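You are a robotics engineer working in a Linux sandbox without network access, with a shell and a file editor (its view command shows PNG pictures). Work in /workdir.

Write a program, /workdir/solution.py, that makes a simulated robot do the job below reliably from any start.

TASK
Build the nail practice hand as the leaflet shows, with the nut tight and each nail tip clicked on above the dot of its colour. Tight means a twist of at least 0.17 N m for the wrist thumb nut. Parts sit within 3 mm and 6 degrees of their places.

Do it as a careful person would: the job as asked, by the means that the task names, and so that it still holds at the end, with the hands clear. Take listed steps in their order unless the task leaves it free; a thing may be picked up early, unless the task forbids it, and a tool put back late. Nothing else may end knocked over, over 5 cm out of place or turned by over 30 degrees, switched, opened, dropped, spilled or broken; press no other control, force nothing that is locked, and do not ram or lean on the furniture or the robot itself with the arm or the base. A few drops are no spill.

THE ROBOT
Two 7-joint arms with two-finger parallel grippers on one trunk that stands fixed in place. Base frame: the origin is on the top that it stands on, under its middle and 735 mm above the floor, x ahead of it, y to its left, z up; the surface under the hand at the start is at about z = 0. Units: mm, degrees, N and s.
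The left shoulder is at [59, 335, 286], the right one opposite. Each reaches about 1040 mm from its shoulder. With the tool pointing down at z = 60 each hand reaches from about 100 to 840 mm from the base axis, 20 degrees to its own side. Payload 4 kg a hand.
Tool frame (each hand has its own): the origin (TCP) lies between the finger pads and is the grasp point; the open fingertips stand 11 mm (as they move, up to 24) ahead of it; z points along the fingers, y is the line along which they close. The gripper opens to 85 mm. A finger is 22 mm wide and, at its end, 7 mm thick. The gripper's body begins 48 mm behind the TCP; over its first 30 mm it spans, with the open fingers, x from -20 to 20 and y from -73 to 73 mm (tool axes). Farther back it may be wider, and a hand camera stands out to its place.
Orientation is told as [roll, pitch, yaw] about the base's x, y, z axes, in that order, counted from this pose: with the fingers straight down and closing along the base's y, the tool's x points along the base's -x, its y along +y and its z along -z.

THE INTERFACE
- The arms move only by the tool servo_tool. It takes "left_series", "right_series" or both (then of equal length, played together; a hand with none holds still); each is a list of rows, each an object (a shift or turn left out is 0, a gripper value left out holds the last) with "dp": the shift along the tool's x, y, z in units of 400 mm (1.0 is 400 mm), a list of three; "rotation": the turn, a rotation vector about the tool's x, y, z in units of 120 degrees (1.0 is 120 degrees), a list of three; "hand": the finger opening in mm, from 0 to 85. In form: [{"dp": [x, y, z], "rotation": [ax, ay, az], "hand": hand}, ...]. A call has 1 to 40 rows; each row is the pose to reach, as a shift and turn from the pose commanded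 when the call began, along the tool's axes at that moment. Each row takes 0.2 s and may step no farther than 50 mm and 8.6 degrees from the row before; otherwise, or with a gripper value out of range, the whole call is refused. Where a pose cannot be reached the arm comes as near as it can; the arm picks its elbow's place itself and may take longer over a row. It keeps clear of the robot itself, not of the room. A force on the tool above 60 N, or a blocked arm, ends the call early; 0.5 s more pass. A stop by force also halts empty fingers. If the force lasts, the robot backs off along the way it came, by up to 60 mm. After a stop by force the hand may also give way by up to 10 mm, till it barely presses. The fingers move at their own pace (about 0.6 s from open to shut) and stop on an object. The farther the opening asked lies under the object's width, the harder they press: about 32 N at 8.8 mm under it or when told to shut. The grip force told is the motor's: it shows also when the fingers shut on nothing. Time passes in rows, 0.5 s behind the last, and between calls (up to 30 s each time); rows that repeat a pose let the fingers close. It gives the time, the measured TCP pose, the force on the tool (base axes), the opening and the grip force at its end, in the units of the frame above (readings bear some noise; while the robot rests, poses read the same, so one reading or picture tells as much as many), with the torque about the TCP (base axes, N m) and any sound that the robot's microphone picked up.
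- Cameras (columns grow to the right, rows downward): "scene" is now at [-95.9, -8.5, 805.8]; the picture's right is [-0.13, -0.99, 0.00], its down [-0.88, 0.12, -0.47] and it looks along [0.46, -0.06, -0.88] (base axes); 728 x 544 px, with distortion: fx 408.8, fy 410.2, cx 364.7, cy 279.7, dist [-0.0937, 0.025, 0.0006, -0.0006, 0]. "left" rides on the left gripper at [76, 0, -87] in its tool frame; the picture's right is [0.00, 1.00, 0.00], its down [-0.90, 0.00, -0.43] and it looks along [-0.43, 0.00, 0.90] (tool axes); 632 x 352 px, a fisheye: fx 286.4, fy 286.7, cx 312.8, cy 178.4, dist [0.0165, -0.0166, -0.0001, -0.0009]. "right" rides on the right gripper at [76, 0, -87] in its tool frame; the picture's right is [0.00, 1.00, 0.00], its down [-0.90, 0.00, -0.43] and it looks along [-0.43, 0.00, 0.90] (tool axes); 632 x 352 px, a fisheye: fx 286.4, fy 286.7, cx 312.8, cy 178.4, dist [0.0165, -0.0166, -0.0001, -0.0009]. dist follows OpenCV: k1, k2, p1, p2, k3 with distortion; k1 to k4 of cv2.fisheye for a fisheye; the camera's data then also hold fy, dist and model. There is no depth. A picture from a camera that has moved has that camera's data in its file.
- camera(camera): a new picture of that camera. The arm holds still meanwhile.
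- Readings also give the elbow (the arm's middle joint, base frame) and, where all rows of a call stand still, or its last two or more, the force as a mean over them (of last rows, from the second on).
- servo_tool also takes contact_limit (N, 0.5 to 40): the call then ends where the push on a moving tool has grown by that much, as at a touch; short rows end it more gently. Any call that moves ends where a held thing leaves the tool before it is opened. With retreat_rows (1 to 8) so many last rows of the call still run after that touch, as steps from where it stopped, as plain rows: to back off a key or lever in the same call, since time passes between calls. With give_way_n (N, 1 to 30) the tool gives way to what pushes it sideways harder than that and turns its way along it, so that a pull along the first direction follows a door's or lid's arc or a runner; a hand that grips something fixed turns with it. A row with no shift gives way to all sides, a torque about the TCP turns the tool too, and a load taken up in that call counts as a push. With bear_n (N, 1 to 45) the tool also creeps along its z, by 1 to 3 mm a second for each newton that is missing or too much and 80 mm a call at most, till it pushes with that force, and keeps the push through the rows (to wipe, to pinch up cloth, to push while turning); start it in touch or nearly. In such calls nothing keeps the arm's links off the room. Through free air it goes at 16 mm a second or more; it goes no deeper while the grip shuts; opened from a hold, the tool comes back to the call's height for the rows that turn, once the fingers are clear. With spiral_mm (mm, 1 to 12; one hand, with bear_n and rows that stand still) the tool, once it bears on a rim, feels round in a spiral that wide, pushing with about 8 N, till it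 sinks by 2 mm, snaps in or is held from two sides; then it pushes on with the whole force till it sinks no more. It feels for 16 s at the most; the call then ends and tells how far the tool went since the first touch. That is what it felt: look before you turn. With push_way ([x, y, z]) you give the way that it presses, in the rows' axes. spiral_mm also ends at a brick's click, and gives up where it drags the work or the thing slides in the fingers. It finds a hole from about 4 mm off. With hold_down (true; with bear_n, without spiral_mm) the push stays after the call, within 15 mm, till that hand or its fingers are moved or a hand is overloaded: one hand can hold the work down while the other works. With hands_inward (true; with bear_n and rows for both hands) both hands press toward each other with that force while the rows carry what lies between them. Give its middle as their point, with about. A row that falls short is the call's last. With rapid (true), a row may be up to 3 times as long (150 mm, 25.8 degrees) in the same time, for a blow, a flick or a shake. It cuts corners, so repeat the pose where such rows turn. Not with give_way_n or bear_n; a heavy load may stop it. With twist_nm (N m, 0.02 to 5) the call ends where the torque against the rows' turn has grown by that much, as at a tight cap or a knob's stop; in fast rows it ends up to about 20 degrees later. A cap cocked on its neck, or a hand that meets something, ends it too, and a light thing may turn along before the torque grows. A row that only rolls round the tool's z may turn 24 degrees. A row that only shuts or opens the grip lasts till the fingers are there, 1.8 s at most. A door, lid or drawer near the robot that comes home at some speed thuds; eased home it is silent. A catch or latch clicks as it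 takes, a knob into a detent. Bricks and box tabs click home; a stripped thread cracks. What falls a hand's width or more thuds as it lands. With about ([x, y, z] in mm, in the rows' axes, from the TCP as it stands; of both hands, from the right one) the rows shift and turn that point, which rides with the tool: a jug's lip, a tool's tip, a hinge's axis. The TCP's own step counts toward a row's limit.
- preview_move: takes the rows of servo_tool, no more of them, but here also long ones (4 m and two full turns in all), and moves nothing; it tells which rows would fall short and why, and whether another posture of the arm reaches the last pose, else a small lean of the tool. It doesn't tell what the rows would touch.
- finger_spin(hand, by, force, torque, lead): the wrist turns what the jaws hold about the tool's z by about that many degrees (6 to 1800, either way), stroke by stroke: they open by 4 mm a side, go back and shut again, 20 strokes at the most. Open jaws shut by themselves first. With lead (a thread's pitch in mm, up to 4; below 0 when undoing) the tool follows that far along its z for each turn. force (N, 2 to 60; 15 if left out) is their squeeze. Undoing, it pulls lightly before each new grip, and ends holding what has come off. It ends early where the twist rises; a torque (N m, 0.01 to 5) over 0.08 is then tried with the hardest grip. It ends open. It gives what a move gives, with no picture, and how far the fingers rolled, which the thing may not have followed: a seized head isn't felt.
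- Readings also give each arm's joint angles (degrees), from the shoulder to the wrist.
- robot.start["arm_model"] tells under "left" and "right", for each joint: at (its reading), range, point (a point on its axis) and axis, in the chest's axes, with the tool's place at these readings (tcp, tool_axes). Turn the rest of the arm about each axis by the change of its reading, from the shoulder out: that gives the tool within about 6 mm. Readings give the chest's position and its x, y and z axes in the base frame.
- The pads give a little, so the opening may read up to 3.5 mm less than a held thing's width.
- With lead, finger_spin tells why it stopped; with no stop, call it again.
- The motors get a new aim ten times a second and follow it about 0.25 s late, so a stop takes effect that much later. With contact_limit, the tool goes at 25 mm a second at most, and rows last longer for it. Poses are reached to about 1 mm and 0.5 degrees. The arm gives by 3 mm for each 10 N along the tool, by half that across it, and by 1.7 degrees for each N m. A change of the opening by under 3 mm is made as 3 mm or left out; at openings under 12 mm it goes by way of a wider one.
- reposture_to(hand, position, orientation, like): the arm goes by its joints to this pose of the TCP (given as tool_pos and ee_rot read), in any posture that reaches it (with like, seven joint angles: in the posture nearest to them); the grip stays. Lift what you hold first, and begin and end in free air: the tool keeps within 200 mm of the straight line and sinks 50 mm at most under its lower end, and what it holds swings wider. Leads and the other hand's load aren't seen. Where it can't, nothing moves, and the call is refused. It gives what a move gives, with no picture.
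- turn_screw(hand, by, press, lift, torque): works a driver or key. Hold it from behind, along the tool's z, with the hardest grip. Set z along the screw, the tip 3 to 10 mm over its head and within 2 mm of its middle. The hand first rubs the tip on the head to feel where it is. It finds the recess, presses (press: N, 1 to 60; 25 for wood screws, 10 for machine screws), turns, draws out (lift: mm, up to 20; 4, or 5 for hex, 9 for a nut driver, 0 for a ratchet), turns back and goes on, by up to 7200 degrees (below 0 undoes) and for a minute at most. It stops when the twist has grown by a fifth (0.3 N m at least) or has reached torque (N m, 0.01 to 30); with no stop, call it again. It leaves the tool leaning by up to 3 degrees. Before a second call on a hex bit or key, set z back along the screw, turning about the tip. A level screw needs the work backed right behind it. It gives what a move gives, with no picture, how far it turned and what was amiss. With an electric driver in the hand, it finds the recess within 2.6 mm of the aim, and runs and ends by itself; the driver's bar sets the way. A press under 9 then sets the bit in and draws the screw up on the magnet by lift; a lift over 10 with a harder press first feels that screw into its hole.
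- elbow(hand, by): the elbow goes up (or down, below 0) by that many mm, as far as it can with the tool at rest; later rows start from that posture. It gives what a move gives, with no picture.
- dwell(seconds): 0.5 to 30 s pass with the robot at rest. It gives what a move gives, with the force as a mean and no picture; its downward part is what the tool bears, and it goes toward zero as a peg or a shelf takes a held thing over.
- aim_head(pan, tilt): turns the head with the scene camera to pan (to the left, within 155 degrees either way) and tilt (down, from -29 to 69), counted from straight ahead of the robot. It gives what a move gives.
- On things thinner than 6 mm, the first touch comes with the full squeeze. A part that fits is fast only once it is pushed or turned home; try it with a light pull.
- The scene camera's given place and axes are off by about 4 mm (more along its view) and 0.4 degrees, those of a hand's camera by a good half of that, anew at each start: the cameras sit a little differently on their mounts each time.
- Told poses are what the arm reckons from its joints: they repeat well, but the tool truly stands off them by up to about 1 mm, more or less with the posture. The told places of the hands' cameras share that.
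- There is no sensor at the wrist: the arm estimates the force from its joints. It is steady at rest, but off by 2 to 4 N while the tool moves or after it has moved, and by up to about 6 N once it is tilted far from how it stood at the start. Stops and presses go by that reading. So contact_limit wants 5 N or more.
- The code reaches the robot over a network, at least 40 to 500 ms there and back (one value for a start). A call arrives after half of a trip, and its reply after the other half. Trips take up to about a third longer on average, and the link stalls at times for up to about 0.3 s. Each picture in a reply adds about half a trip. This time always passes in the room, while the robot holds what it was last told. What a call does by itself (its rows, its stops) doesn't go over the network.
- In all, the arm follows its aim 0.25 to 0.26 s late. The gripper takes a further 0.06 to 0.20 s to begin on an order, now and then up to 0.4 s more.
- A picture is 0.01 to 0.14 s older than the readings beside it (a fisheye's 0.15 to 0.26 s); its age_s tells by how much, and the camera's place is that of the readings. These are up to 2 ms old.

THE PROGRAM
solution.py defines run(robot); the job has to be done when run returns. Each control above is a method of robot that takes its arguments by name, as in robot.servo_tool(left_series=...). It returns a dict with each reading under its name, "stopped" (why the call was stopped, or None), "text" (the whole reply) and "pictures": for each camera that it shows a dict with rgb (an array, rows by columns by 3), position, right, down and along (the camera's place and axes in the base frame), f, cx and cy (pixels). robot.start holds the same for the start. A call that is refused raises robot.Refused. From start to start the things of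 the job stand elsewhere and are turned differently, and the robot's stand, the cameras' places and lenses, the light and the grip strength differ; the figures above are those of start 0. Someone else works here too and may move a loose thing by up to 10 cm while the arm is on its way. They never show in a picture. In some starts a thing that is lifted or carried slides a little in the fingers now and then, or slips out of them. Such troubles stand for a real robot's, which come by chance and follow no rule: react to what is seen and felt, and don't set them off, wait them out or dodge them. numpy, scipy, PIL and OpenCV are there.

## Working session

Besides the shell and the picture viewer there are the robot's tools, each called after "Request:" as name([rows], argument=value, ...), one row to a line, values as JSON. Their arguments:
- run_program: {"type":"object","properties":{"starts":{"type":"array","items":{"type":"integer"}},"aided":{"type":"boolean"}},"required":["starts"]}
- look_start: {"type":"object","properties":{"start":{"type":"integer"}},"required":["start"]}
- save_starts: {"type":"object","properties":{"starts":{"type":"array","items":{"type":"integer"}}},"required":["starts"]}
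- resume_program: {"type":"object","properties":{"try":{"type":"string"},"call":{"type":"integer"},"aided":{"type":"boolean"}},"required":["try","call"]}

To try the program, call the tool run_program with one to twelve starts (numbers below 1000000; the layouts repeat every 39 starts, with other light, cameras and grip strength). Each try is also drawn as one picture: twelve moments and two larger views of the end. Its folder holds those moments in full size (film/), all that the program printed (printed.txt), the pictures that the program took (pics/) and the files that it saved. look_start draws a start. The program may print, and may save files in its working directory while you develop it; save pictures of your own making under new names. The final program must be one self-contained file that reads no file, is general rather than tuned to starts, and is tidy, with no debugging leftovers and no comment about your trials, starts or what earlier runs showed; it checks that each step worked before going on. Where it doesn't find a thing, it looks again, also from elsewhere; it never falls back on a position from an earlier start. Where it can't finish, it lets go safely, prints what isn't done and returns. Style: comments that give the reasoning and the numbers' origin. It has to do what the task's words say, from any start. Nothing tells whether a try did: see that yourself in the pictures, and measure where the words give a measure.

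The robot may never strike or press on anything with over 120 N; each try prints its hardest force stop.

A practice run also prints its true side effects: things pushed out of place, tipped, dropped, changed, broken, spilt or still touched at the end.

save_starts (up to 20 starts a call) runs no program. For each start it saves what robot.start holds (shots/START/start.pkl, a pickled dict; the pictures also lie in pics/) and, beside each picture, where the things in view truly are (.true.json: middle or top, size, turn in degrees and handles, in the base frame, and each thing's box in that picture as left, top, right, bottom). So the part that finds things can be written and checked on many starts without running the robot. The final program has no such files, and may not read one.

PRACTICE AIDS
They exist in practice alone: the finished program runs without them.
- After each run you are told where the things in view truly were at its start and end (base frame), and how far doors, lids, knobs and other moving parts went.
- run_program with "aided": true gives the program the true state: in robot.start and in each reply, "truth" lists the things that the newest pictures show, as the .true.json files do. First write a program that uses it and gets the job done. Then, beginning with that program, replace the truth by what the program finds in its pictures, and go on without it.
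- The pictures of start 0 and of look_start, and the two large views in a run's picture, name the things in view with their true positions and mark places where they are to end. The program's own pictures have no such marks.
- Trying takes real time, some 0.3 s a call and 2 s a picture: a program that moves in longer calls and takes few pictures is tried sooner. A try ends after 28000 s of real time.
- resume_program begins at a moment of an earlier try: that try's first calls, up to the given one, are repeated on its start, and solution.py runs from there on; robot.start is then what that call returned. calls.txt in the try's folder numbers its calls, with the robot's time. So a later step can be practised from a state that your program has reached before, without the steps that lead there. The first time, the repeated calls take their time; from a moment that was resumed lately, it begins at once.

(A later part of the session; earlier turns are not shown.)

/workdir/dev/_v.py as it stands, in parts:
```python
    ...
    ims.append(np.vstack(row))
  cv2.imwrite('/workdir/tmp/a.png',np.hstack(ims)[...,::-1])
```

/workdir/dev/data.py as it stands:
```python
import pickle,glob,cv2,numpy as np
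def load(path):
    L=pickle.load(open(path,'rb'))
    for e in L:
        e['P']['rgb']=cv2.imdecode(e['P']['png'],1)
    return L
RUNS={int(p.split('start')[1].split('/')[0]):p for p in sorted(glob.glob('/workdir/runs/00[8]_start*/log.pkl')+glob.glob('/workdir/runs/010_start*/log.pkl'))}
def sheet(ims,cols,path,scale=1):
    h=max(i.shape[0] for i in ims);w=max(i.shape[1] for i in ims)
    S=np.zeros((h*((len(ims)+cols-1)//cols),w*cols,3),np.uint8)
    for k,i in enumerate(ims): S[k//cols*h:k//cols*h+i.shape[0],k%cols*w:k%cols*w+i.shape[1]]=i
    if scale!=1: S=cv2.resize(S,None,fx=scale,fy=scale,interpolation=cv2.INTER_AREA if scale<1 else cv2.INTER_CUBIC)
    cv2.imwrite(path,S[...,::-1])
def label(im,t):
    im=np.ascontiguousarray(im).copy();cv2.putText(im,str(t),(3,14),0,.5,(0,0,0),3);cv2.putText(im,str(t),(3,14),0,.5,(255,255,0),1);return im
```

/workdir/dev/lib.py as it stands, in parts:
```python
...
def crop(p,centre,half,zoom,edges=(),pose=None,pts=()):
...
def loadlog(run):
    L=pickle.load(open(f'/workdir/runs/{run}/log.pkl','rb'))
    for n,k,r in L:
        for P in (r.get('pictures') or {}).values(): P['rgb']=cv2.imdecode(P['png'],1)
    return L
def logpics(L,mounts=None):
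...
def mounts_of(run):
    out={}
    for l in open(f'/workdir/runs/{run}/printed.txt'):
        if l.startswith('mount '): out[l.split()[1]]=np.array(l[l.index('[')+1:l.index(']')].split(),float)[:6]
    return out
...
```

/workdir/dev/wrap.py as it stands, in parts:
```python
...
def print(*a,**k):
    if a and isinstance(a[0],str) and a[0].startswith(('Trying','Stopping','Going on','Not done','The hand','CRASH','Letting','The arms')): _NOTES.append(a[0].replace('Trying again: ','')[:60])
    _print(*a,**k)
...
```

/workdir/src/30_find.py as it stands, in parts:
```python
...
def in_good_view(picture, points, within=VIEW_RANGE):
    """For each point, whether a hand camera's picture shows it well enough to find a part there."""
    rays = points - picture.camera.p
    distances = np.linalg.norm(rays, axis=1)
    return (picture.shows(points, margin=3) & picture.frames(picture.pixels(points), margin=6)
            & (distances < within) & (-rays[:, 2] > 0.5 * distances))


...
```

```bash
cd /workdir/dev; cat lib.py | head -80; sed -n 415,470p ../runs/057_start89/calls.txt | cut -c1-150
```

```text
import sys,glob;sys.path.insert(0,'/workdir/dev')
for _f in sorted(glob.glob('/workdir/src/[0-8]*.py')): exec(compile(open(_f).read(),_f,'exec'))
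from data import *
import pickle,os
def tpose(t): return flat(t['centre'][0],t['centre'][1],t['foot_top_z'][0],t['yaw'])
def toolpose(e):
    s=e['cam'];r=e['read'];return Pose(r[s+'_tool_pos'],Rotation.from_euler('xyz',r[s+'_ee_rot'],degrees=True).as_matrix()@FINGERS_DOWN)
MOUNT=pickle.load(open('/workdir/tmp/mount.pkl','rb')) if os.path.exists('/workdir/tmp/mount.pkl') else {}
def pic(e,s=None):
    b=[] if e['cam']=='scene' else [(toolpose(e),jaw_solids(e['read'][e['cam']+'_opening']))]
    return Picture(e['P'],MOUNT.get((s,e['cam']),np.zeros(6)),b)
def crop(p,centre,half,zoom,edges=(),pose=None,pts=()):
    c=p.pixels(np.asarray(centre,float));h=half/p.scale_at(np.asarray(centre,float));z=zoom/(2*h)
    M=np.array([[z,0,zoom/2-z*c[0]],[0,z,zoom/2-z*c[1]]]);im=cv2.warpAffine(p.rgb,M,(zoom,zoom),flags=cv2.INTER_CUBIC).clip(0,255).astype(np.uint8)
    def dot(uv,col):
        for q in (uv*z+M[:,2]).reshape(-1,2): cv2.circle(im,tuple(int(v) for v in q*16),16,col,-1,cv2.LINE_AA,4)
    for e in edges:
        if e.picture is p:
            dot(p.pixels(pose.out(e.points)),(0,0,255));dot(e.found[e.weights>.3],(0,200,0))
    for q in pts: dot(p.pixels(q),(255,0,255))
    return im
def loadlog(run):
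    L=pickle.load(open(f'/workdir/runs/{run}/log.pkl','rb'))
    for n,k,r in L:
        for P in (r.get('pictures') or {}).values(): P['rgb']=cv2.imdecode(P['png'],1)
    return L
def logpics(L,mounts=None):
    out=[];read=L[0][2]
    for i,(n,k,r) in enumerate(L):
        if 'left_tool_pos' in r: read=r
        if n=='camera' and 'pictures' in r:
            cam=k['camera'];e={'cam':cam,'read':read,'P':r['pictures'][cam]}
            b=[] if cam=='scene' else [(toolpose(e),jaw_solids(read[cam+'_opening']))]
            out.append((i,cam,Picture(e['P'],(mounts or {}).get(cam,np.zeros(6)),b),r.get('truth'),read))
    return out
def mounts_of(run):
    out={}
    for l in open(f'/workdir/runs/{run}/printed.txt'):
        if l.startswith('mount '): out[l.split()[1]]=np.array(l[l.index('[')+1:l.index(']')].split(),float)[:6]
    return out
KIND={'palm piece':'palm','hand back piece':'back','wrist thumb nut':'nut','practice thumb':'thumb','practice finger':'finger','practice long finger':'long finger','practice little finger':'little finger',**{c+' nail tip':c+' tip' for c in('red','pink','purple','teal','white')}}
415 785.3 s servo_tool
416 785.3 s camera
417 787.4 s servo_tool
418 788.3 s servo_tool
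419 788.4 s camera
420 792.6 s servo_tool
421 794.4 s servo_tool
422 796.0 s servo_tool
423 796.1 s camera
424 797.5 s servo_tool
425 798.6 s servo_tool
426 802.6 s servo_tool
427 805.0 s servo_tool
428 806.0 s servo_tool
429 806.0 s camera
430 818.4 s servo_tool
431 819.4 s servo_tool
432 819.4 s camera
433 821.5 s servo_tool
434 822.5 s servo_tool
435 822.5 s camera
436 825.5 s servo_tool
437 826.5 s servo_tool
438 826.6 s camera
439 834.4 s servo_tool
440 835.4 s servo_tool
441 835.4 s camera
442 844.2 s servo_tool
443 845.2 s servo_tool
444 845.3 s camera
445 850.3 s servo_tool
446 851.3 s servo_tool
447 851.3 s camera
448 856.9 s servo_tool
449 857.8 s servo_tool
450 857.9 s camera
451 865.0 s servo_tool
452 866.0 s servo_tool
453 866.0 s camera
454 867.7 s servo_tool
455 868.7 s servo_tool
456 868.8 s camera
457 871.5 s servo_tool
458 872.5 s servo_tool
459 872.5 s camera
460 877.4 s servo_tool
461 878.4 s servo_tool
462 878.5 s camera
463 885.7 s servo_tool
464 886.7 s servo_tool
465 886.8 s camera
466 893.6 s servo_tool
467 894.6 s servo_tool
468 894.8 s camera
469 905.2 s servo_tool
470 906.2 s servo_tool
```

```bash
cd /workdir; cat src/70_skills.py
```

```text
# --------------------------------------------------------------------------
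# Handling the loose parts
# --------------------------------------------------------------------------
HOVER = 40.0  # over a hold: the pads clear the parts, and the camera still sees them large


def fit_either_way(pictures, part, guess):
    found = fit_lying(pictures, part.kind, guess)
    if part.kind in TIPS and part.either_way:
        turned = fit_lying(pictures, part.kind, levelled(found.pose, guess.p[2]) * HALF_TURN)
        print(f"  ways {merit(found):.3f} {merit(turned):.3f}")  # DEV
        return turned if merit(turned) > merit(found) + 0.02 else found
    return found


def measure_lying(cell, part, views):
    """Measure a loose part from close by; what turns out to be something else is struck off the list."""
    guess = levelled(part.pose, cell.ground(part.pose.p))
    views = cell.masked(views, guess.p, part)
    for pictures in (views, views[1:], views[:1]):  # a lamp's reflection can wash the part out in one of them
        found = fit_either_way(pictures, part, guess)
        print("  located", part.kind, show(found.pose), f"{found.match:.2f} {found.seen:.2f} {found.scatter:.2f}", tru(part.kind, part.pose.p))  # DEV
        if found.match > least_match(part.kind, 0) - 0.15 and (pictures is views or found.seen > 0.8):
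            break
    else:
        cell.forget(part, mirage=True)
        raise Outdated(f"the {part.kind} is not where it was")
    part.pose = flat(*found.pose.p, guess.yaw if part.kind == "nut" else found.pose.yaw)  # the nut is round
    part.score = found.match
    clear = [picture for picture in pictures if picture.shows(part.pose.out(footprint(part.kind))).all()]
    if part.kind in TIPS and clear:
        gaps = colour_gaps(tip_colour(clear[0], part.pose))
        likeliest = min((kind for kind in TIPS if kind in cell.wanted()), key=gaps.get)
        print("  colour", {k: round(float(v), 1) for k, v in gaps.items() if v < 2})  # DEV
        if gaps[likeliest] < gaps[part.kind] - 0.5:
            part.kind = likeliest
            raise Outdated(f"seen from close by, this is the {likeliest}")
    lying = levelled(part.pose, guess.p[2])
    if part.on_dome:
        part.pose = lying
    elif part.kind in cell.astray and shows_socket(clear, part.kind, lying):
        part.pose, part.on_dome = lying, True
        raise Outdated(f"the {part.kind} lies on its dome")


def measure_askew(cell, part, pictures):
    guess, lean = rolled(part.pose, part.roll), 0.05 if part.kind in TIPS else 2.0
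    found = fit(pictures, SHAPES[part.kind], guess, [3, 3, 2, lean, lean, 4], reach=4)
    print("  askew", part.kind, guess.step_to(found.pose), f"{found.match:.2f} {found.seen:.2f}", tru(part.kind, part.pose.p))  # DEV
    if found.match < LEAST_ASKEW - 0.1:
        cell.forget(part, mirage=True)
        raise Outdated(f"the {part.kind} is not where it was")
    part.lie_askew(found.pose)


def locate(cell, part, hold, opening):
    """Measure a loose part and what lies round it, and end hovering over the hold."""
    planned = part.pose
    pictures = cell.two_views(hold.arm, (planned * hold.tool).raised(HOVER), planned.out(points_of(part.kind)), opening)
    take_stock(cell, pictures[0], but=part)
    try:
        (measure_askew if part.askew else measure_lying)(cell, part, pictures)
    except Outdated:
        hold.arm.setbacks.append(hold.arm.aim.R)  # the fault may lie with this view of it
        raise
    if differ(planned, part.pose, 4, 8):
        raise Outdated(f"the {part.kind} lies otherwise than planned for")


def lower(arm, goal, limit=8.0):
    """Go down to the goal till something is met. Gives the height left to go."""
    if arm.aim.p[2] - goal.p[2] > 22:
        arm.line(goal.raised(16), contact_limit=limit + 6, step=20.0)
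    if arm.pose.p[2] - goal.p[2] < 22:
        arm.line(goal, step=4.0, rest=1, contact_limit=limit)
    return arm.pose.p[2] - goal.p[2]


def withdraw(arm, height=HOVER):
    arm.line(arm.pose.raised(height), rest=1, step=15.0)


def roomy_opening(cell, part, pose, hold):
    """As wide as the things round the part allow."""
    play = next((play for play in (14, 10) if jaw_gap(cell, part, pose * hold.tool, hold.width, play) > 1.5), 6)
    return min(hold.width + play, WIDE_OPEN)


def grasp(cell, part, hold):
    """Close the jaws on a loose part, measure how it sits between them, and lift it."""
    arm = hold.arm
    arm.follow([arm.aim] * 3, opening=max(hold.width - 15, 0), pressing=True)  # 9 mm under it gives the full grip
    if abs(arm.opening - hold.width) > 2.5:
        cell.forget(part, mirage=True)
        raise Trouble(f"the jaws closed to {arm.opening} mm on the {part.kind}")
    if not part.overturned:  # closing shifts and turns the part only toward the middle between the jaws
        spread = [0.5, 2, 0.05, 0.05, 0.05, 0.3 if part.kind in TIPS else 4]  # of a tip, too little shows to tell its turn
        found = cell.measure([cell.photo(arm)], part, part.pose, spread, 3, axes=turn_z(arm.pose.yaw))
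        print("  gripped", arm.opening, arm.reading("gripper_force"), part.pose.step_to(found.pose), f"{found.match:.2f}")  # DEV
        part.pose = found.pose
    cell.forget(part)
    arm.held, arm.grip, part.pose = part, arm.opening, arm.pose.inverse() * part.pose
    arm.line(arm.aim.raised(HOVER), step=12.0)


def pick(cell, part, hold):
    """Take a part from where it lies."""
    arm = hold.arm
    locate(cell, part, hold, roomy_opening(cell, part, part.pose, hold))
    if not usable(cell, part, part.pose, [hold], margin=0.2):
        raise Outdated(f"there is no room for the jaws beside the {part.kind}")
    arm.set_jaws(roomy_opening(cell, part, part.pose, hold))
    tool = part.pose * hold.tool
    if lower(arm, tool) > 1.5:
        raise Trouble(f"the jaws don't get down beside the {part.kind}")
    print("  at grip", tool.step_to(arm.pose), arm.force)  # DEV
    if part.kind in TIPS:  # pictures tell its height to a millimetre only, a touch on the ground to a third of that
        arm.line(tool.raised(-3.5), step=2.0, rest=1, pressing=True)
        rise = (arm.lowest(arm.pose, arm.opening) - part.pose.p[2]) * UP
        print("  ground", rise[2].round(1), arm.force, round(part.pose.p[2], 1))  # DEV
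        part.pose = part.pose.shifted(rise)
        arm.line(tool.shifted(rise), rest=2, pressing=True)
    cell.taken_from = part.pose
    grasp(cell, part, hold)


def in_hand(arm, picture):
    """Measure the held part anew: it may have slid along the pads, or swung between them. Gives the match."""
    part, solids = arm.held, SHAPES[arm.held.kind]
    picture, guess, axes = picture.without(solids), arm.pose * part.pose, turn_z(arm.pose.yaw)
    # A tip shifts by a millimetre or so as it is lifted, and is too small for a picture to tell its height and pitch.
    creep, swing = (2.0, 0.1) if part.kind in TIPS else (0.4, 1.0)
    found = fit([picture], solids, guess, [creep, 0.6, 0.2 * swing, 0.5, swing, 1], reach=2, axes=axes)
    slid = fit([picture], solids, guess, [5, 1, 2 * swing, 1, 8 * swing, 2], reach=8, axes=axes)
    slid = fit([picture], solids, slid.pose, [2, 1, swing, 1, 4 * swing, 1], reach=2.5, axes=axes)
    for f in (found, slid): d = guess.step_to(f.pose); print("  in hand", d[:3] @ axes, d[3:] @ axes, f"{f.match:.2f} {f.seen:.2f} {f.scatter:.2f}", show(f.pose), tru(part.kind, guess.p))  # DEV
    if slid.match > found.match + 0.12:
        found = slid
    part.pose = arm.pose.inverse() * found.pose
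    return found.match


def let_go(arm, play):
    """Take off any push, then open the jaws a little. Gives the part, with its pose in the base frame."""
    part, tool = arm.held, arm.pose
    if np.linalg.norm(arm.aim.p - tool.p) > 2:
        arm.line(tool, rest=1, pressing=True)
    arm.held, part.pose = None, tool * part.pose
    arm.follow([tool] * 3, opening=min(arm.grip + play, WIDE_OPEN), pressing=True)
    return part


def put_down(cell, arm, pose):
    cell.go(arm, pose.raised(HOVER) * arm.held.pose.inverse())
    if not arm.held.overturned:
        in_hand(arm, cell.photo(arm))
    lower(arm, pose.raised(-1.5) * arm.held.pose.inverse(), limit=6.0)
    part = let_go(arm, 8.0)
    part.pose = levelled(part.pose, pose.p[2])
    cell.loose.append(part)
    withdraw(arm)


def turn_over(cell, arm):
    """Stand the held part on its end in a tray, 25 degrees toward its underside, and let it topple."""
    part = arm.held
    length, held = np.ptp(points_of(part.kind)[:, 1]), rolled(part.pose, 180 if part.on_dome else part.roll)
    way = -np.sign(held.R[2, 1])  # along the part's y: the end that points away from the gripper goes down
    standing = flat(0, 0, 0).nudged(np.array([0, 0, 0, 65 * way, 0, 0])) * held.inverse()
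    standing = standing.raised(TRAY_FLOOR + 3 - arm.lowest(standing, arm.grip))
    landing = footprint(part.kind) + (0, 0.3 * length * way, TRAY_FLOOR)

    def cost_of(spot):
        tool = spot * standing
        if cell.gap(spot.out(landing)) < 9 or jaw_gap(cell, None, tool, arm.grip, length) < 1:
            return np.inf
        return max(arm.discomfort(tool), arm.discomfort(tool.raised(HOVER))) + np.linalg.norm(tool.p - arm.pose.p) / 30

    spot = min((tray.pose * flat(x, y, 0, yaw) for tray in cell.trays
                for x in range(-80, 81, 40) for y in (-60, 0, 60) for yaw in range(0, 360, 30)), key=cost_of)
    if np.isinf(cost_of(spot)):
        raise Trouble(f"there is no room to turn the {part.kind} over")
    cell.go(arm, (spot * standing).raised(HOVER))
    lower(arm, spot * standing)
    let_go(arm, length)
    cell.last_seen[part.kind] = spot.p
    withdraw(arm)


def push(cell, arm, unloaded, force, most=np.inf):
    """Push straight down till the force is reached, a snap is heard, or the tool has sunk by `most`."""
    snaps, start = cell.snaps, arm.pose
    for _ in range(14):
        load = arm.force - unloaded
        if cell.snaps > snaps or load[2] > force - 2 or start.p[2] - arm.pose.p[2] > most:
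            break
        # The arm gives 3.3 N a mm at most. It also bends sideways under load, which would jam a fit if not followed.
        shift = np.r_[0.2 * load[:2], -np.clip((force - load[2]) / 3.3, 1.5, 4)]
        arm.line(arm.aim.shifted(shift), step=1.5, rest=2, pressing=True)
        print("  push", arm.pose.p, arm.force - unloaded, cell.snaps - snaps)  # DEV


def slide(cell, part, hold, goal):
    """Slide a part by pressing on it: the pads hold on it better than it does on the ground."""
    arm = hold.arm
    locate(cell, part, hold, hold.width)
    start, top, goal = part.pose, part.pose * hold.tool, levelled(goal, part.pose.p[2])
    if lower(arm, top.raised(3)) > 2:
        raise Trouble(f"the jaws meet something over the {part.kind}")
    unloaded = arm.force
    arm.line(top.raised(-3 if part.kind in TIPS else -4), step=2.0, rest=2, pressing=True)  # the arm gives: some 5 N
    path = between(start, goal, 6.0, 2.0)
    if part.kind in LARGE:
        push(cell, arm, unloaded, 12.0)  # so that its own weight adds little to its friction
        if abs(wrap(goal.yaw - start.yaw)) > 0.3 * np.linalg.norm(goal.p - start.p):
            # On the spot the ground resists a turn more than the pads can, but hardly while the part goes in circles.
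            path = [pose.shifted(np.clip(cell.gap(pose.out(footprint(part.kind)), but=part) - 2, 0, 7) * toward(45 * k))
                    for k, pose in enumerate(path)]
    print("  pressed", top.step_to(arm.pose), arm.force - unloaded)  # DEV
    pressed = start.inverse() * arm.aim
    rows = [pose * pressed for pose in path + [goal] * 3]
    for k in range(0, len(rows), 40):
        if arm.follow(rows[k:k + 40], pressing=True):
            break
    print("  slid", start.step_to(goal), arm.force - unloaded)  # DEV
    withdraw(arm)
    part.pose = goal
    cell.forget(part)  # it may have lagged behind
    glance(cell, goal.p, 220)
    print("  now", show(goal), tru(part.kind, goal.p))  # DEV


class Clamp:
    """The back between both hands. `frame` is the pose that they are told to hold it at."""

    def __init__(self, cell, part, holds):
        self.cell, self.part, self.holds, self.frame = cell, part, holds, part.pose
        self.arms = [hold.arm for hold in holds]
        middles = [hold.tool.out((0, 0, fingertip_reach(hold.width))) * (1, 1, 0) for hold in holds]
        inward = (middles[1] - middles[0]) / np.linalg.norm(middles[1] - middles[0])
        self.inward, self.gap = [inward, -inward], CLAMP_PLAY
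        self.unloaded = None  # the force readings before the hands close in
        self.fell_short = False

    def tools(self, frame, gap):
        return [frame * hold.tool.shifted(-gap * way) for hold, way in zip(self.holds, self.inward)]

    def move(self, frame, gap=None, step=12.0, **options):
        frames = between(self.frame, frame, step, 3.0)
        stages = list(zip(frames, np.linspace(self.gap, self.gap if gap is None else gap, len(frames) + 1)[1:]))
        for k in range(0, len(stages), 30):
            self.frame, self.gap = stages[k:k + 30][-1]
            rows = [self.tools(*stage) for stage in stages[k:k + 30]] + [self.tools(self.frame, self.gap)] * 3
            series = {f"{arm.side}_series": arm.rows(poses) for arm, poses in zip(self.arms, zip(*rows))}
            stopped = self.cell.call("servo_tool", **series, **options)["stopped"]
            self.fell_short |= "out of reach" in self.cell.readings["text"]
            for arm, tool in zip(self.arms, rows[-1]):
                arm.aim = arm.pose if stopped else tool
            if stopped:
                raise Trouble(f"the hands were stopped round the back: {stopped}")
        print("  clamp", show(frame), round(self.gap, 1), *[(arm.aim.step_to(arm.pose), arm.force) for arm in self.arms])  # DEV

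    def squeeze(self):
        return np.mean([(unloaded - arm.force) @ (self.frame.R @ way)
                        for arm, unloaded, way in zip(self.arms, self.unloaded, self.inward)])

    def take(self):
        (lead, mate), cell, part = self.arms, self.cell, self.part
        locate(cell, part, self.holds[0], CLAMP_OPENING)
        if not all(usable(cell, part, part.pose, [hold], play=0, margin=2.0) for hold in self.holds):
            raise Outdated("there is no room for the jaws beside the back")
        self.frame = part.pose.raised(HOVER)
        near, far = self.tools(self.frame, self.gap)
        lead.line(near)
        approaches = self.tools(self.frame.raised(25), 30.0)[1], far  # the roomier one may be out of reach
        if not any(mate.travel(tool, CLAMP_OPENING) for tool in approaches):
            raise Trouble(f"the {mate.side} arm finds no way to the back")
        mate.line(far)
        self.move(part.pose.raised(14))
        self.move(part.pose, step=4.0, contact_limit=10)
        self.unloaded = [arm.force for arm in self.arms]
        for gap in (-3.0, -6.0, -8.0, -10.0):  # the arms give by about half a millimetre a newton
            self.move(self.frame, gap=gap)
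            print("  squeeze", round(self.squeeze(), 1))  # DEV
            if self.squeeze() > 13:
                break
        found = cell.measure([cell.photo(lead)], part, part.pose, level_spread(2, height=0.05, turn=3), reach=4)
        print("  clamped", part.pose.step_to(found.pose), f"{found.match:.2f} {found.seen:.2f}")  # DEV
        if self.squeeze() < 6 or found.match < 0.45:
            self.open()
            raise Trouble("the hands get no hold of the back")
        cell.forget(part)
        cell.taken_from = self.frame
        lead.held, lead.grip, part.pose = part, 0.0, lead.pose.inverse() * found.pose

    def carry(self, goal):
        """To over the goal, by way of the carrying height."""
        path = carry_poses(self.frame, goal)
        self.move(path[0])
        self.sight()
        self.move(path[-1])

    def sight(self):
        """(true pose of the back, picture)."""
        lead, solids = self.arms[0], SHAPES["back"]
        picture, guess = self.cell.photo(lead), lead.pose * self.part.pose
        found = fit([picture.without(solids)], solids, guess, [2, 2, 2, 2, 2, 2], reach=5)
        print("  back", guess.step_to(found.pose), f"{found.match:.2f} {found.seen:.2f} squeeze {self.squeeze():.0f}", show(found.pose), tru("back", found.pose.p))  # DEV
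        if self.fell_short:
            raise Trouble("an arm doesn't reach all the way with the back")
        if found.match < 0.4 or found.pose.tilt > 12 or differ(found.pose, self.frame, 12, 8):
            raise Trouble("the back has slipped between the hands")
        self.part.pose = lead.pose.inverse() * found.pose
        return found.pose, picture

    def put_back(self):
        path = carry_poses(self.frame, self.cell.taken_from)
        try:
            for pose in (path[0], path[-1], self.cell.taken_from.raised(3)):
                self.move(pose)
        finally:
            self.open()

    def open(self):
        self.arms[0].held = None
        self.move(self.frame, gap=CLAMP_PLAY)
        self.move(self.frame.raised(50))
```

```bash
cd /workdir/dev; export OMP_NUM_THREADS=1 OPENBLAS_NUM_THREADS=1; cat > _b.py <<'E'
from lib import *
run='057_start89'
L=loadlog(run); P=logpics(L,mounts_of(run))
ims=[]
for i,cam,p,t,read in P:
    if cam=='scene' or i<420 or i>560: continue
    c=np.array([340,407,16.])
    if in_good_view(p,c[None],330)[0]:
        im=crop(p,c,32,200); cv2.putText(im,f"{i} {np.linalg.norm(c-p.camera.p):.0f}",(2,14),0,0.5,(255,255,0),1); ims.append(im)
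print(len(ims))
for n,k,r in L[470:480]:
    for t in r.get('truth',[]) or []:
        if 'nut' in t['name']: print(t); break
ims=ims[:18]
while len(ims)%6: ims.append(np.zeros_like(ims[0]))
cv2.imwrite('/workdir/tmp/a.png',np.vstack([np.hstack(ims[k:k+6]) for k in range(0,len(ims),6)])[...,::-1])
E
python3 _b.py | cut -c1-400
```

```text
15
{'name': 'wrist thumb nut', 'centre': [340.0, 407.0, 17.0], 'size': [25.0, 25.0, 14.0], 'yaw': -164.0, 'tilt': 90, 'foot_top_z': [0.0, 34.0]}
{'name': 'wrist thumb nut', 'centre': [340.0, 407.0, 17.0], 'size': [25.0, 25.0, 14.0], 'yaw': -164.0, 'tilt': 90, 'foot_top_z': [0.0, 34.0]}
{'name': 'wrist thumb nut', 'centre': [340.0, 407.0, 17.0], 'size': [25.0, 25.0, 14.0], 'yaw': -164.0, 'tilt': 90, 'foot_top_z': [0.0, 34.0]}
{'name': 'wrist thumb nut', 'centre': [340.0, 407.0, 17.0], 'size': [25.0, 25.0, 14.0], 'yaw': -164.0, 'tilt': 90, 'foot_top_z': [0.0, 34.0]}
{'name': 'wrist thumb nut', 'centre': [340.0, 407.0, 17.0], 'size': [25.0, 25.0, 14.0], 'yaw': -164.0, 'tilt': 90, 'foot_top_z': [0.0, 34.0]}
{'name': 'wrist thumb nut', 'centre': [340.0, 407.0, 17.0], 'size': [25.0, 25.0, 14.0], 'yaw': -164.0, 'tilt': 90, 'foot_top_z': [0.0, 34.0]}
{'name': 'wrist thumb nut', 'centre': [340.0, 407.0, 17.0], 'size': [25.0, 25.0, 14.0], 'yaw': -164.0, 'tilt': 90, 'foot_top_z': [0.0, 34.0]}
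{'name': 'wrist thumb nut', 'centre': [340.0, 407.0, 17.0], 'size': [25.0, 25.0, 14.0], 'yaw': -164.0, 'tilt': 90, 'foot_top_z': [0.0, 34.0]}
{'name': 'wrist thumb nut', 'centre': [340.0, 407.0, 17.0], 'size': [25.0, 25.0, 14.0], 'yaw': -164.0, 'tilt': 90, 'foot_top_z': [0.0, 34.0]}
{'name': 'wrist thumb nut', 'centre': [340.0, 407.0, 17.0], 'size': [25.0, 25.0, 14.0], 'yaw': -164.0, 'tilt': 90, 'foot_top_z': [0.0, 34.0]}
```

View /workdir/tmp/a.png

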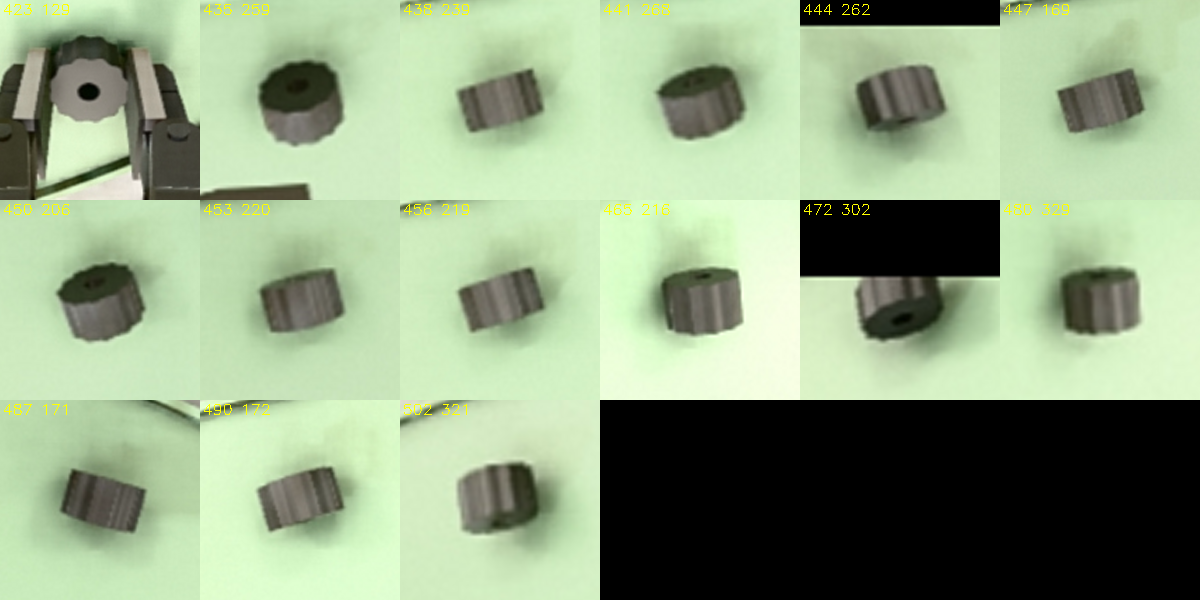

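```bash
cd /workdir; cat src/65_plan.py src/80_job.py
```

```text
# --------------------------------------------------------------------------
# Planning: how a part gets to its seat, and where it has to lie first if it can't go straight there
# --------------------------------------------------------------------------
CARRY_HEIGHT = STUD_TOP + 8  # of a part's underside over the rest
SPARE = 4.0  # more margin asked of a place that a part is moved to, since it won't get there exactly


@dataclass
class Move:
    how: str  # "mount", "carry", "turn" or "slide"
    part: Part
    holds: list
    goal: Pose = None


def effort(start, goal):
    """Of moving a part about, in the units of an arm's discomfort."""
    return np.linalg.norm(goal.p - start.p) / 30 + abs(wrap(goal.yaw - start.yaw)) / 20


def cheapest(start, poses, cost_of, enough=12):
    """The best of the `enough` nearest poses that have a finite cost, or None."""
    costs = ((effort(start, pose) + cost_of(pose), pose) for pose in sorted(poses, key=lambda p: effort(start, p)))
    found = itertools.islice((pair for pair in costs if np.isfinite(pair[0])), enough)
    return min(found, key=lambda pair: pair[0], default=(np.inf, None))[1]


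def carry_poses(start, seat):
    """Of the back, from where it lies to over its seat."""
    lifted, over = (pose.raised(CARRY_HEIGHT - pose.p[2]) for pose in (start, seat))
    return [lifted] + between(lifted, over, 40.0)


def clamp_pairs(cell, part, seat):
    """(lead, mate) for all the ways that both hands fit round the back on its seat. The lead's camera is over it."""
    balls, pairs = gripper_balls(CLAMP_OPENING), []
    for (direction, offset), arms in itertools.product(CLAMP_LINES, (cell.arms, cell.arms[::-1])):
        ends = clamps(arms[0], direction, offset), clamps(arms[1], direction + 180, -offset)
        ends = [[(hold, np.c_[hold.tool.out(balls[:, :3]), balls[:, 3]])
                 for hold in usable(cell, part, seat.raised(6), holds, play=0)] for holds in ends]
        pairs += [(a, b) if a.mounts else (b, a) for (a, a_balls), (b, b_balls) in itertools.product(*ends)
                  if (a.mounts or b.mounts) and balls_gap(a_balls, b_balls) > 8]
    return pairs


def both_reach(pose, lead, mate):
    tool = pose * mate.tool
    if lead.winds_up(pose) or mate.winds_up(pose) or np.isinf(mate.arm.discomfort(tool, mate.width)):
        return False
    beside = mate.arm.bulk(tool, best_posture(mate.arm.side, tool)[2], mate.width)
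    return np.isfinite(lead.arm.discomfort(pose * lead.tool, lead.width, beside=beside))


class Errand:
    """The ways to bring one loose part to its seat (a pose in the rest's frame)."""

    def __init__(self, cell, part, seat):
        self.cell, self.part, self.seat, self.outline = cell, part, cell.rest * seat, footprint(part.kind)
        self.pinches = pinches(cell, part.kind)
        self.mounting = usable(cell, part, self.seat, [hold for hold in self.pinches if hold.mounts], margin=0.3)
        if part.overturned:  # then it has to be turned over first, and not to reach its seat
            self.mounting = turning_pinches(cell, part)
        self.pairs = clamp_pairs(cell, part, self.seat) if part.kind == "back" else []
        self.wrists = np.array([[wrist_of(hold.tool) for hold in pair] for pair in self.pairs])
        self.shoulders = np.array([[shoulder_of(hold.arm.side) for hold in pair] for pair in self.pairs])
        self.pair_costs = np.array([lead.cost + mate.cost for lead, mate in self.pairs])

    def next_move(self, margin):
        """What to do next, with the jaws `margin` clear of other things; None if there is no way."""
        if self.part.on_side and self.part.kind in TIPS:
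            return self.topple(margin)
        holds = self.direct(self.part.pose, margin)[1]
        if holds and self.part.overturned:
            return Move("turn", self.part, holds)
        if holds and (self.pairs or not self.part.askew):  # askew, its place between the jaws would be too uncertain
            return Move("mount", self.part, holds)
        return self.stopover(margin) or self.slide(margin + SPARE) or self.slide(margin + 1)

    def direct(self, pose, margin):
        """(cost, holds) for taking the part from this pose straight to its seat."""
        if self.pairs:
            return self.two_handed(pose, margin)
        holds = usable(self.cell, self.part, pose, self.mounting, margin=margin)[:1]
        return (holds[0].cost if holds else np.inf), holds

    def two_handed(self, pose, margin):
        spans = np.linalg.norm(pose.out(self.wrists) - self.shoulders, axis=-1).max(1)
        costs = np.where(spans < FARTHEST - 2 * margin, self.pair_costs + np.maximum(spans - 680, 0) / 6, np.inf)
        fits = functools.cache(lambda hold: usable(self.cell, self.part, pose, [hold], 0, margin + 3))
        ready = (k for k in np.argsort(costs)[:np.isfinite(costs).sum()] if all(map(fits, self.pairs[k])))
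        for k in itertools.islice(ready, 40):
            if all(both_reach(step, *self.pairs[k]) for step in [pose, self.seat] + carry_poses(pose, self.seat)):
                return costs[k], list(self.pairs[k])
        return np.inf, []

    def room(self, pose):
        return self.cell.gap(pose.out(self.outline), but=self.part)

    def stopover(self, margin, away_from=None):
        """Set the part down in a tray so that it can go straight on from there."""
        cell, part = self.cell, self.part
        holds = usable(cell, part, part.pose, self.pinches, margin=margin)[:8]

        def holds_at(pose):
            return usable(cell, part, pose, holds, play=12, margin=margin + SPARE)

        def cost_of(pose):
            found = self.room(pose) > 6 and holds_at(pose)
            return found[0].cost + self.direct(pose, margin + SPARE)[0] if found else np.inf

        spots = [tray.pose * flat(x, y, TRAY_FLOOR, yaw) for tray in cell.trays
                 for x in range(-90, 91, 30) for y in range(-75, 76, 30) for yaw in range(0, 360, 30)]
        spots = [spot for spot in spots if away_from is None or np.linalg.norm(spot.p - away_from) > 280]
        goal = holds and cheapest(part.pose, spots, cost_of, enough=40)
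        return Move("carry", part, holds_at(goal)[:1], goal) if goal else None

    def topple(self, margin):
        """A tip that stands on its side falls onto its underside when the shut jaws pass across its upper third."""
        cell, part, side = self.cell, self.part, np.sign(self.part.roll)
        holds = [replace(hold, tool=hold.tool.shifted((18 * side, 0, 5))) for hold in presses(cell, part.kind)]
        goal = part.pose * flat(-26 * side, 0, 0)
        holds = usable(cell, part, goal, usable(cell, part, part.pose, holds, 0, margin), 0, margin)
        return Move("slide", part, holds[:1], goal) if holds else None

    def slide(self, margin):
        """Slide the part in a straight line toward the nearest pose that it can be taken from."""
        cell, part, start, large = self.cell, self.part, self.part.pose, self.part.kind in LARGE
        least = min(self.room(start) - 0.5, 3.0)

        def cost_of(pose):
            if cell.ground(pose.p) != cell.ground(start.p) or self.room(pose) < 3:
                return np.inf
            if large:
                cost = self.direct(pose, margin)[0]
            else:  # a stopover can follow
                cost = min((hold.cost for hold in usable(cell, part, pose, self.pinches, 10, margin)), default=np.inf)
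            free = np.isfinite(cost) and all(self.room(step) > least for step in between(start, pose, 8.0, 6.0))
            return cost if free else np.inf

        # A small part isn't turned by the pads. Mostly it needs a short way, but out of a gap a long one.
        shifts = range(-208, 209, 13) if large else [k * (5 + abs(k) / 2) for k in range(-14, 15)]
        turns = range(-150, 151, 15) if large else [0]
        goal = cheapest(start, [start.nudged(np.r_[turn_z(start.yaw) @ (x, y, 0), 0, 0, turn])
                                for x in shifts for y in shifts for turn in turns if x or y or turn], cost_of)
        if goal is None:
            return None
        # No one press may reach all the way; then take the one that gets farthest.
        holds, move = usable(cell, part, start, presses(cell, part.kind), play=0, margin=0.5), None
        steps = between(start, goal, 10.0, 5.0)
        for step in steps:
            holds = [replace(hold, cost=hold.cost + cost / len(steps)) for hold in holds
                     if np.isfinite(cost := hold.arm.discomfort(step * hold.tool, hold.width)) and not hold.winds_up(step)]
            if holds:
                move = Move("slide", part, [min(holds, key=lambda hold: hold.cost)], step)
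        return move


# --------------------------------------------------------------------------
# The job
# --------------------------------------------------------------------------
MOST_TROUBLES, MOST_ROUNDS = 7, 25  # for one part


def prepare(cell):
    """Find the large things, calibrate the hands' cameras on the rest, and read its dots."""
    for arm in cell.arms:  # nothing is known of the table yet, so go straight up first
        arm.rise()
    for attempts_left in (3, 2, 1, 0):
        try:
            survey(cell)
            cell.seats = seats_for(read_dots(cell, [picture for arm in cell.arms for picture in calibrate(cell, arm)]))
            return
        except Trouble as trouble:
            if not attempts_left:
                raise
            print(f"Looking again: {trouble}.")


def next_move(cell, seat):
    """The next thing to do toward filling this seat."""
    if not cell.stock_taken:  # all parts have to be known, for the jaws must keep clear of them
        for tray in cell.trays:
            glance(cell, tray.pose.p, 270)
        search(cell, cell.wanted(), (250,))
        cell.stock_taken = True
    count = cell.wanted()[seat.kind]  # two fingers are alike, but one that has fallen may lie in the other's way
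    search(cell, [seat.kind] * (count if seat.kind in cell.astray else 1), (250, 180))
    parts = sorted((part for part in cell.loose if part.kind == seat.kind), key=lambda part: -part.score)
    if not parts:
        cell.mirages, cell.loose = [], [part for part in cell.loose if not part.askew]
        cell.astray.add(seat.kind)
        raise Trouble(f"the {seat.kind} is not to be found")
    parts = [part for part in parts[:count] if outside(cell.rest, REST_SIZE, part.pose.p) < 20] or parts[:count]
    if seat.kind in cell.astray and not all(examine(cell, part) for part in parts):
        raise Outdated(f"the {seat.kind} is not where it seemed to be")
    errands = [Errand(cell, part, seat.pose) for part in parts]
    for margin in (2.0, 1.0, 0.3):
        moves = [move for errand in errands if (move := errand.next_move(margin))]
        if moves:
            return min(moves, key=lambda move: move.how != "mount")
    # Other parts may be in the way: take the nearest one elsewhere.
    place = parts[0].pose.p
    for other in sorted(cell.loose, key=lambda part: np.linalg.norm(part.pose.p - place))[1:5]:
        its_seat = next(each for each in cell.seats if each.kind == other.kind)
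        if np.linalg.norm(other.pose.p - place) < 280 and (move := Errand(cell, other, its_seat.pose).stopover(1.0, place)):
            return move
    cell.forget(parts[0])
    raise Trouble(f"no arm gets hold of the {seat.kind}")


def carry_out(cell, move, seat):
    part, hold = move.part, move.holds[0]
    print(f"-- {move.how} {part.kind}", [(h.arm.side, np.round(heading_and_lean(part.pose * h.tool)).tolist()) for h in move.holds], move.goal and show(move.goal), len(REC.log))  # DEV
    if move.how == "slide":
        return slide(cell, part, hold, move.goal)
    if part.kind == "back":
        set_on_back(cell, part, move.holds, seat)
    else:
        pick(cell, part, hold)
        if move.how == "carry":
            return put_down(cell, hold.arm, move.goal)
        if move.how == "turn":
            return turn_over(cell, hold.arm)
        (set_on_tip if part.kind in TIPS else set_on)(cell, hold.arm, seat)
    cell.built.append(seat)
    if sits(cell, seat, [cell.photo(hold.arm)]) is None:
        raise Trouble(f"the {seat.kind} is not seen on its seat")


def free_hands(cell):
    """Put back what is held, or else set it down on the spot, and lift the hands clear."""
    for arm in cell.arms:
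        if arm.held:
            try:
                put_down(cell, arm, cell.taken_from)
            except Trouble as trouble:
                print(f"Letting go here: {trouble}.")
        if arm.held:
            lower(arm, arm.pose.raised(-150))
            part = let_go(arm, 8.0)
            cell.last_seen[part.kind] = part.pose.p
        if arm.lowest(arm.pose, arm.opening) < CARRY_HEIGHT:
            if arm.reading("gripper_force") > 5:
                arm.set_jaws(min(arm.opening + 8, WIDE_OPEN))
            withdraw(arm, 50)


def inspect(cell, seat):
    """Whether the part is on its seat, seen from close by with empty hands."""
    picture = cell.look_at((cell.rest * seat.pose).p, 160)
    return picture is not None and sits(cell, seat, [picture]) is not None


def recover(cell, seat):
    """After a trouble: empty the hands, find the rest again, and see whether the part is on or not."""
    free_hands(cell)
    for attempts_left in (2, 1, 0):
        try:
            survey(cell)
            picture = cell.look_at(cell.rest.p + REST_TOP * UP, 230)
            if picture:
                cell.check_rest([picture])
            break
        except Trouble as trouble:
            if not attempts_left:
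                raise Lost(trouble) from None
    if seat in cell.built:
        cell.built.remove(seat)
    if inspect(cell, seat):
        cell.built.append(seat)
    else:
        cell.astray.add(seat.kind)
    cell.upset = False


def install(cell, seat):
    """Fetch a part, put it on and fasten it, however many tries that takes within reason."""
    troubles = 0
    for arm in cell.arms:
        arm.setbacks.clear()
    for _ in range(MOST_ROUNDS):
        try:
            if cell.upset:
                recover(cell, seat)
            if seat not in cell.built:
                carry_out(cell, next_move(cell, seat), seat)
            if seat in cell.built:
                if not seat.fast and seat.kind in ("nut", *TIPS):
                    (tighten if seat.kind == "nut" else press_home)(cell, seat)
                seat.fast = True
                return
        except Lost:
            raise
        except Outdated as news:
            print(f"Planning anew: {news}.")
        except Exception as trouble:  # a fit that breaks down is met like any other trouble: by looking again
            if not isinstance(trouble, Trouble): print("CRASH", _tb.format_exc())  # DEV
            print(f"Trying again: {trouble}.")
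            for arm in cell.arms:
                arm.setbacks.append(arm.aim.R)
            troubles, cell.upset = troubles + 1, True
            if troubles == MOST_TROUBLES:
                break
    raise Trouble(f"the {seat.kind} could not be put on")


def look_over(cell):
    """Check at the end that pushing the tips on has left the fingers on their pegs."""
    free_hands(cell)
    picture = cell.look_at(cell.rest.out((0, -30, REST_TOP + LEDGE)), 190)
    for seat in [seat for seat in cell.seats if seat.kind in FINGER_SIZES]:
        if picture and ring_offset(cell, seat, [picture])[0] > RING_PLAY:
            seat.fast = False
            seat.fast = any(ease_back(cell, seat) for _ in range(2))


def stand_clear(cell):
    try:
        free_hands(cell)
        for arm in cell.arms:
            arm.park()
    except Trouble as trouble:
        print(f"The arms stay where they are: {trouble}.")


def run(robot):
    cell = Cell(robot)
    try:
        prepare(cell)
        for seat in cell.seats:
            print("==", seat.kind, len(REC.log))  # DEV
            try:
                install(cell, seat)
            except Trouble as trouble:
                if seat.kind not in TIPS or isinstance(trouble, Lost):  # no later step needs a tip
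                    raise
                print(f"Going on without it: {trouble}.")
        look_over(cell)
    except Exception as trouble:  # whatever the cause, the hands have to let go safely
        if not isinstance(trouble, Trouble): print("CRASH", _tb.format_exc())  # DEV
        print(f"Stopping: {trouble}.")
    stand_clear(cell)
    left = [seat.kind for seat in cell.seats if not (seat.fast and seat in cell.built)] if cell.seats else KIT
    print(f"Not done: {', '.join(left)}." if left else "The hand is built, its nut tight and all tips clicked on.")
```

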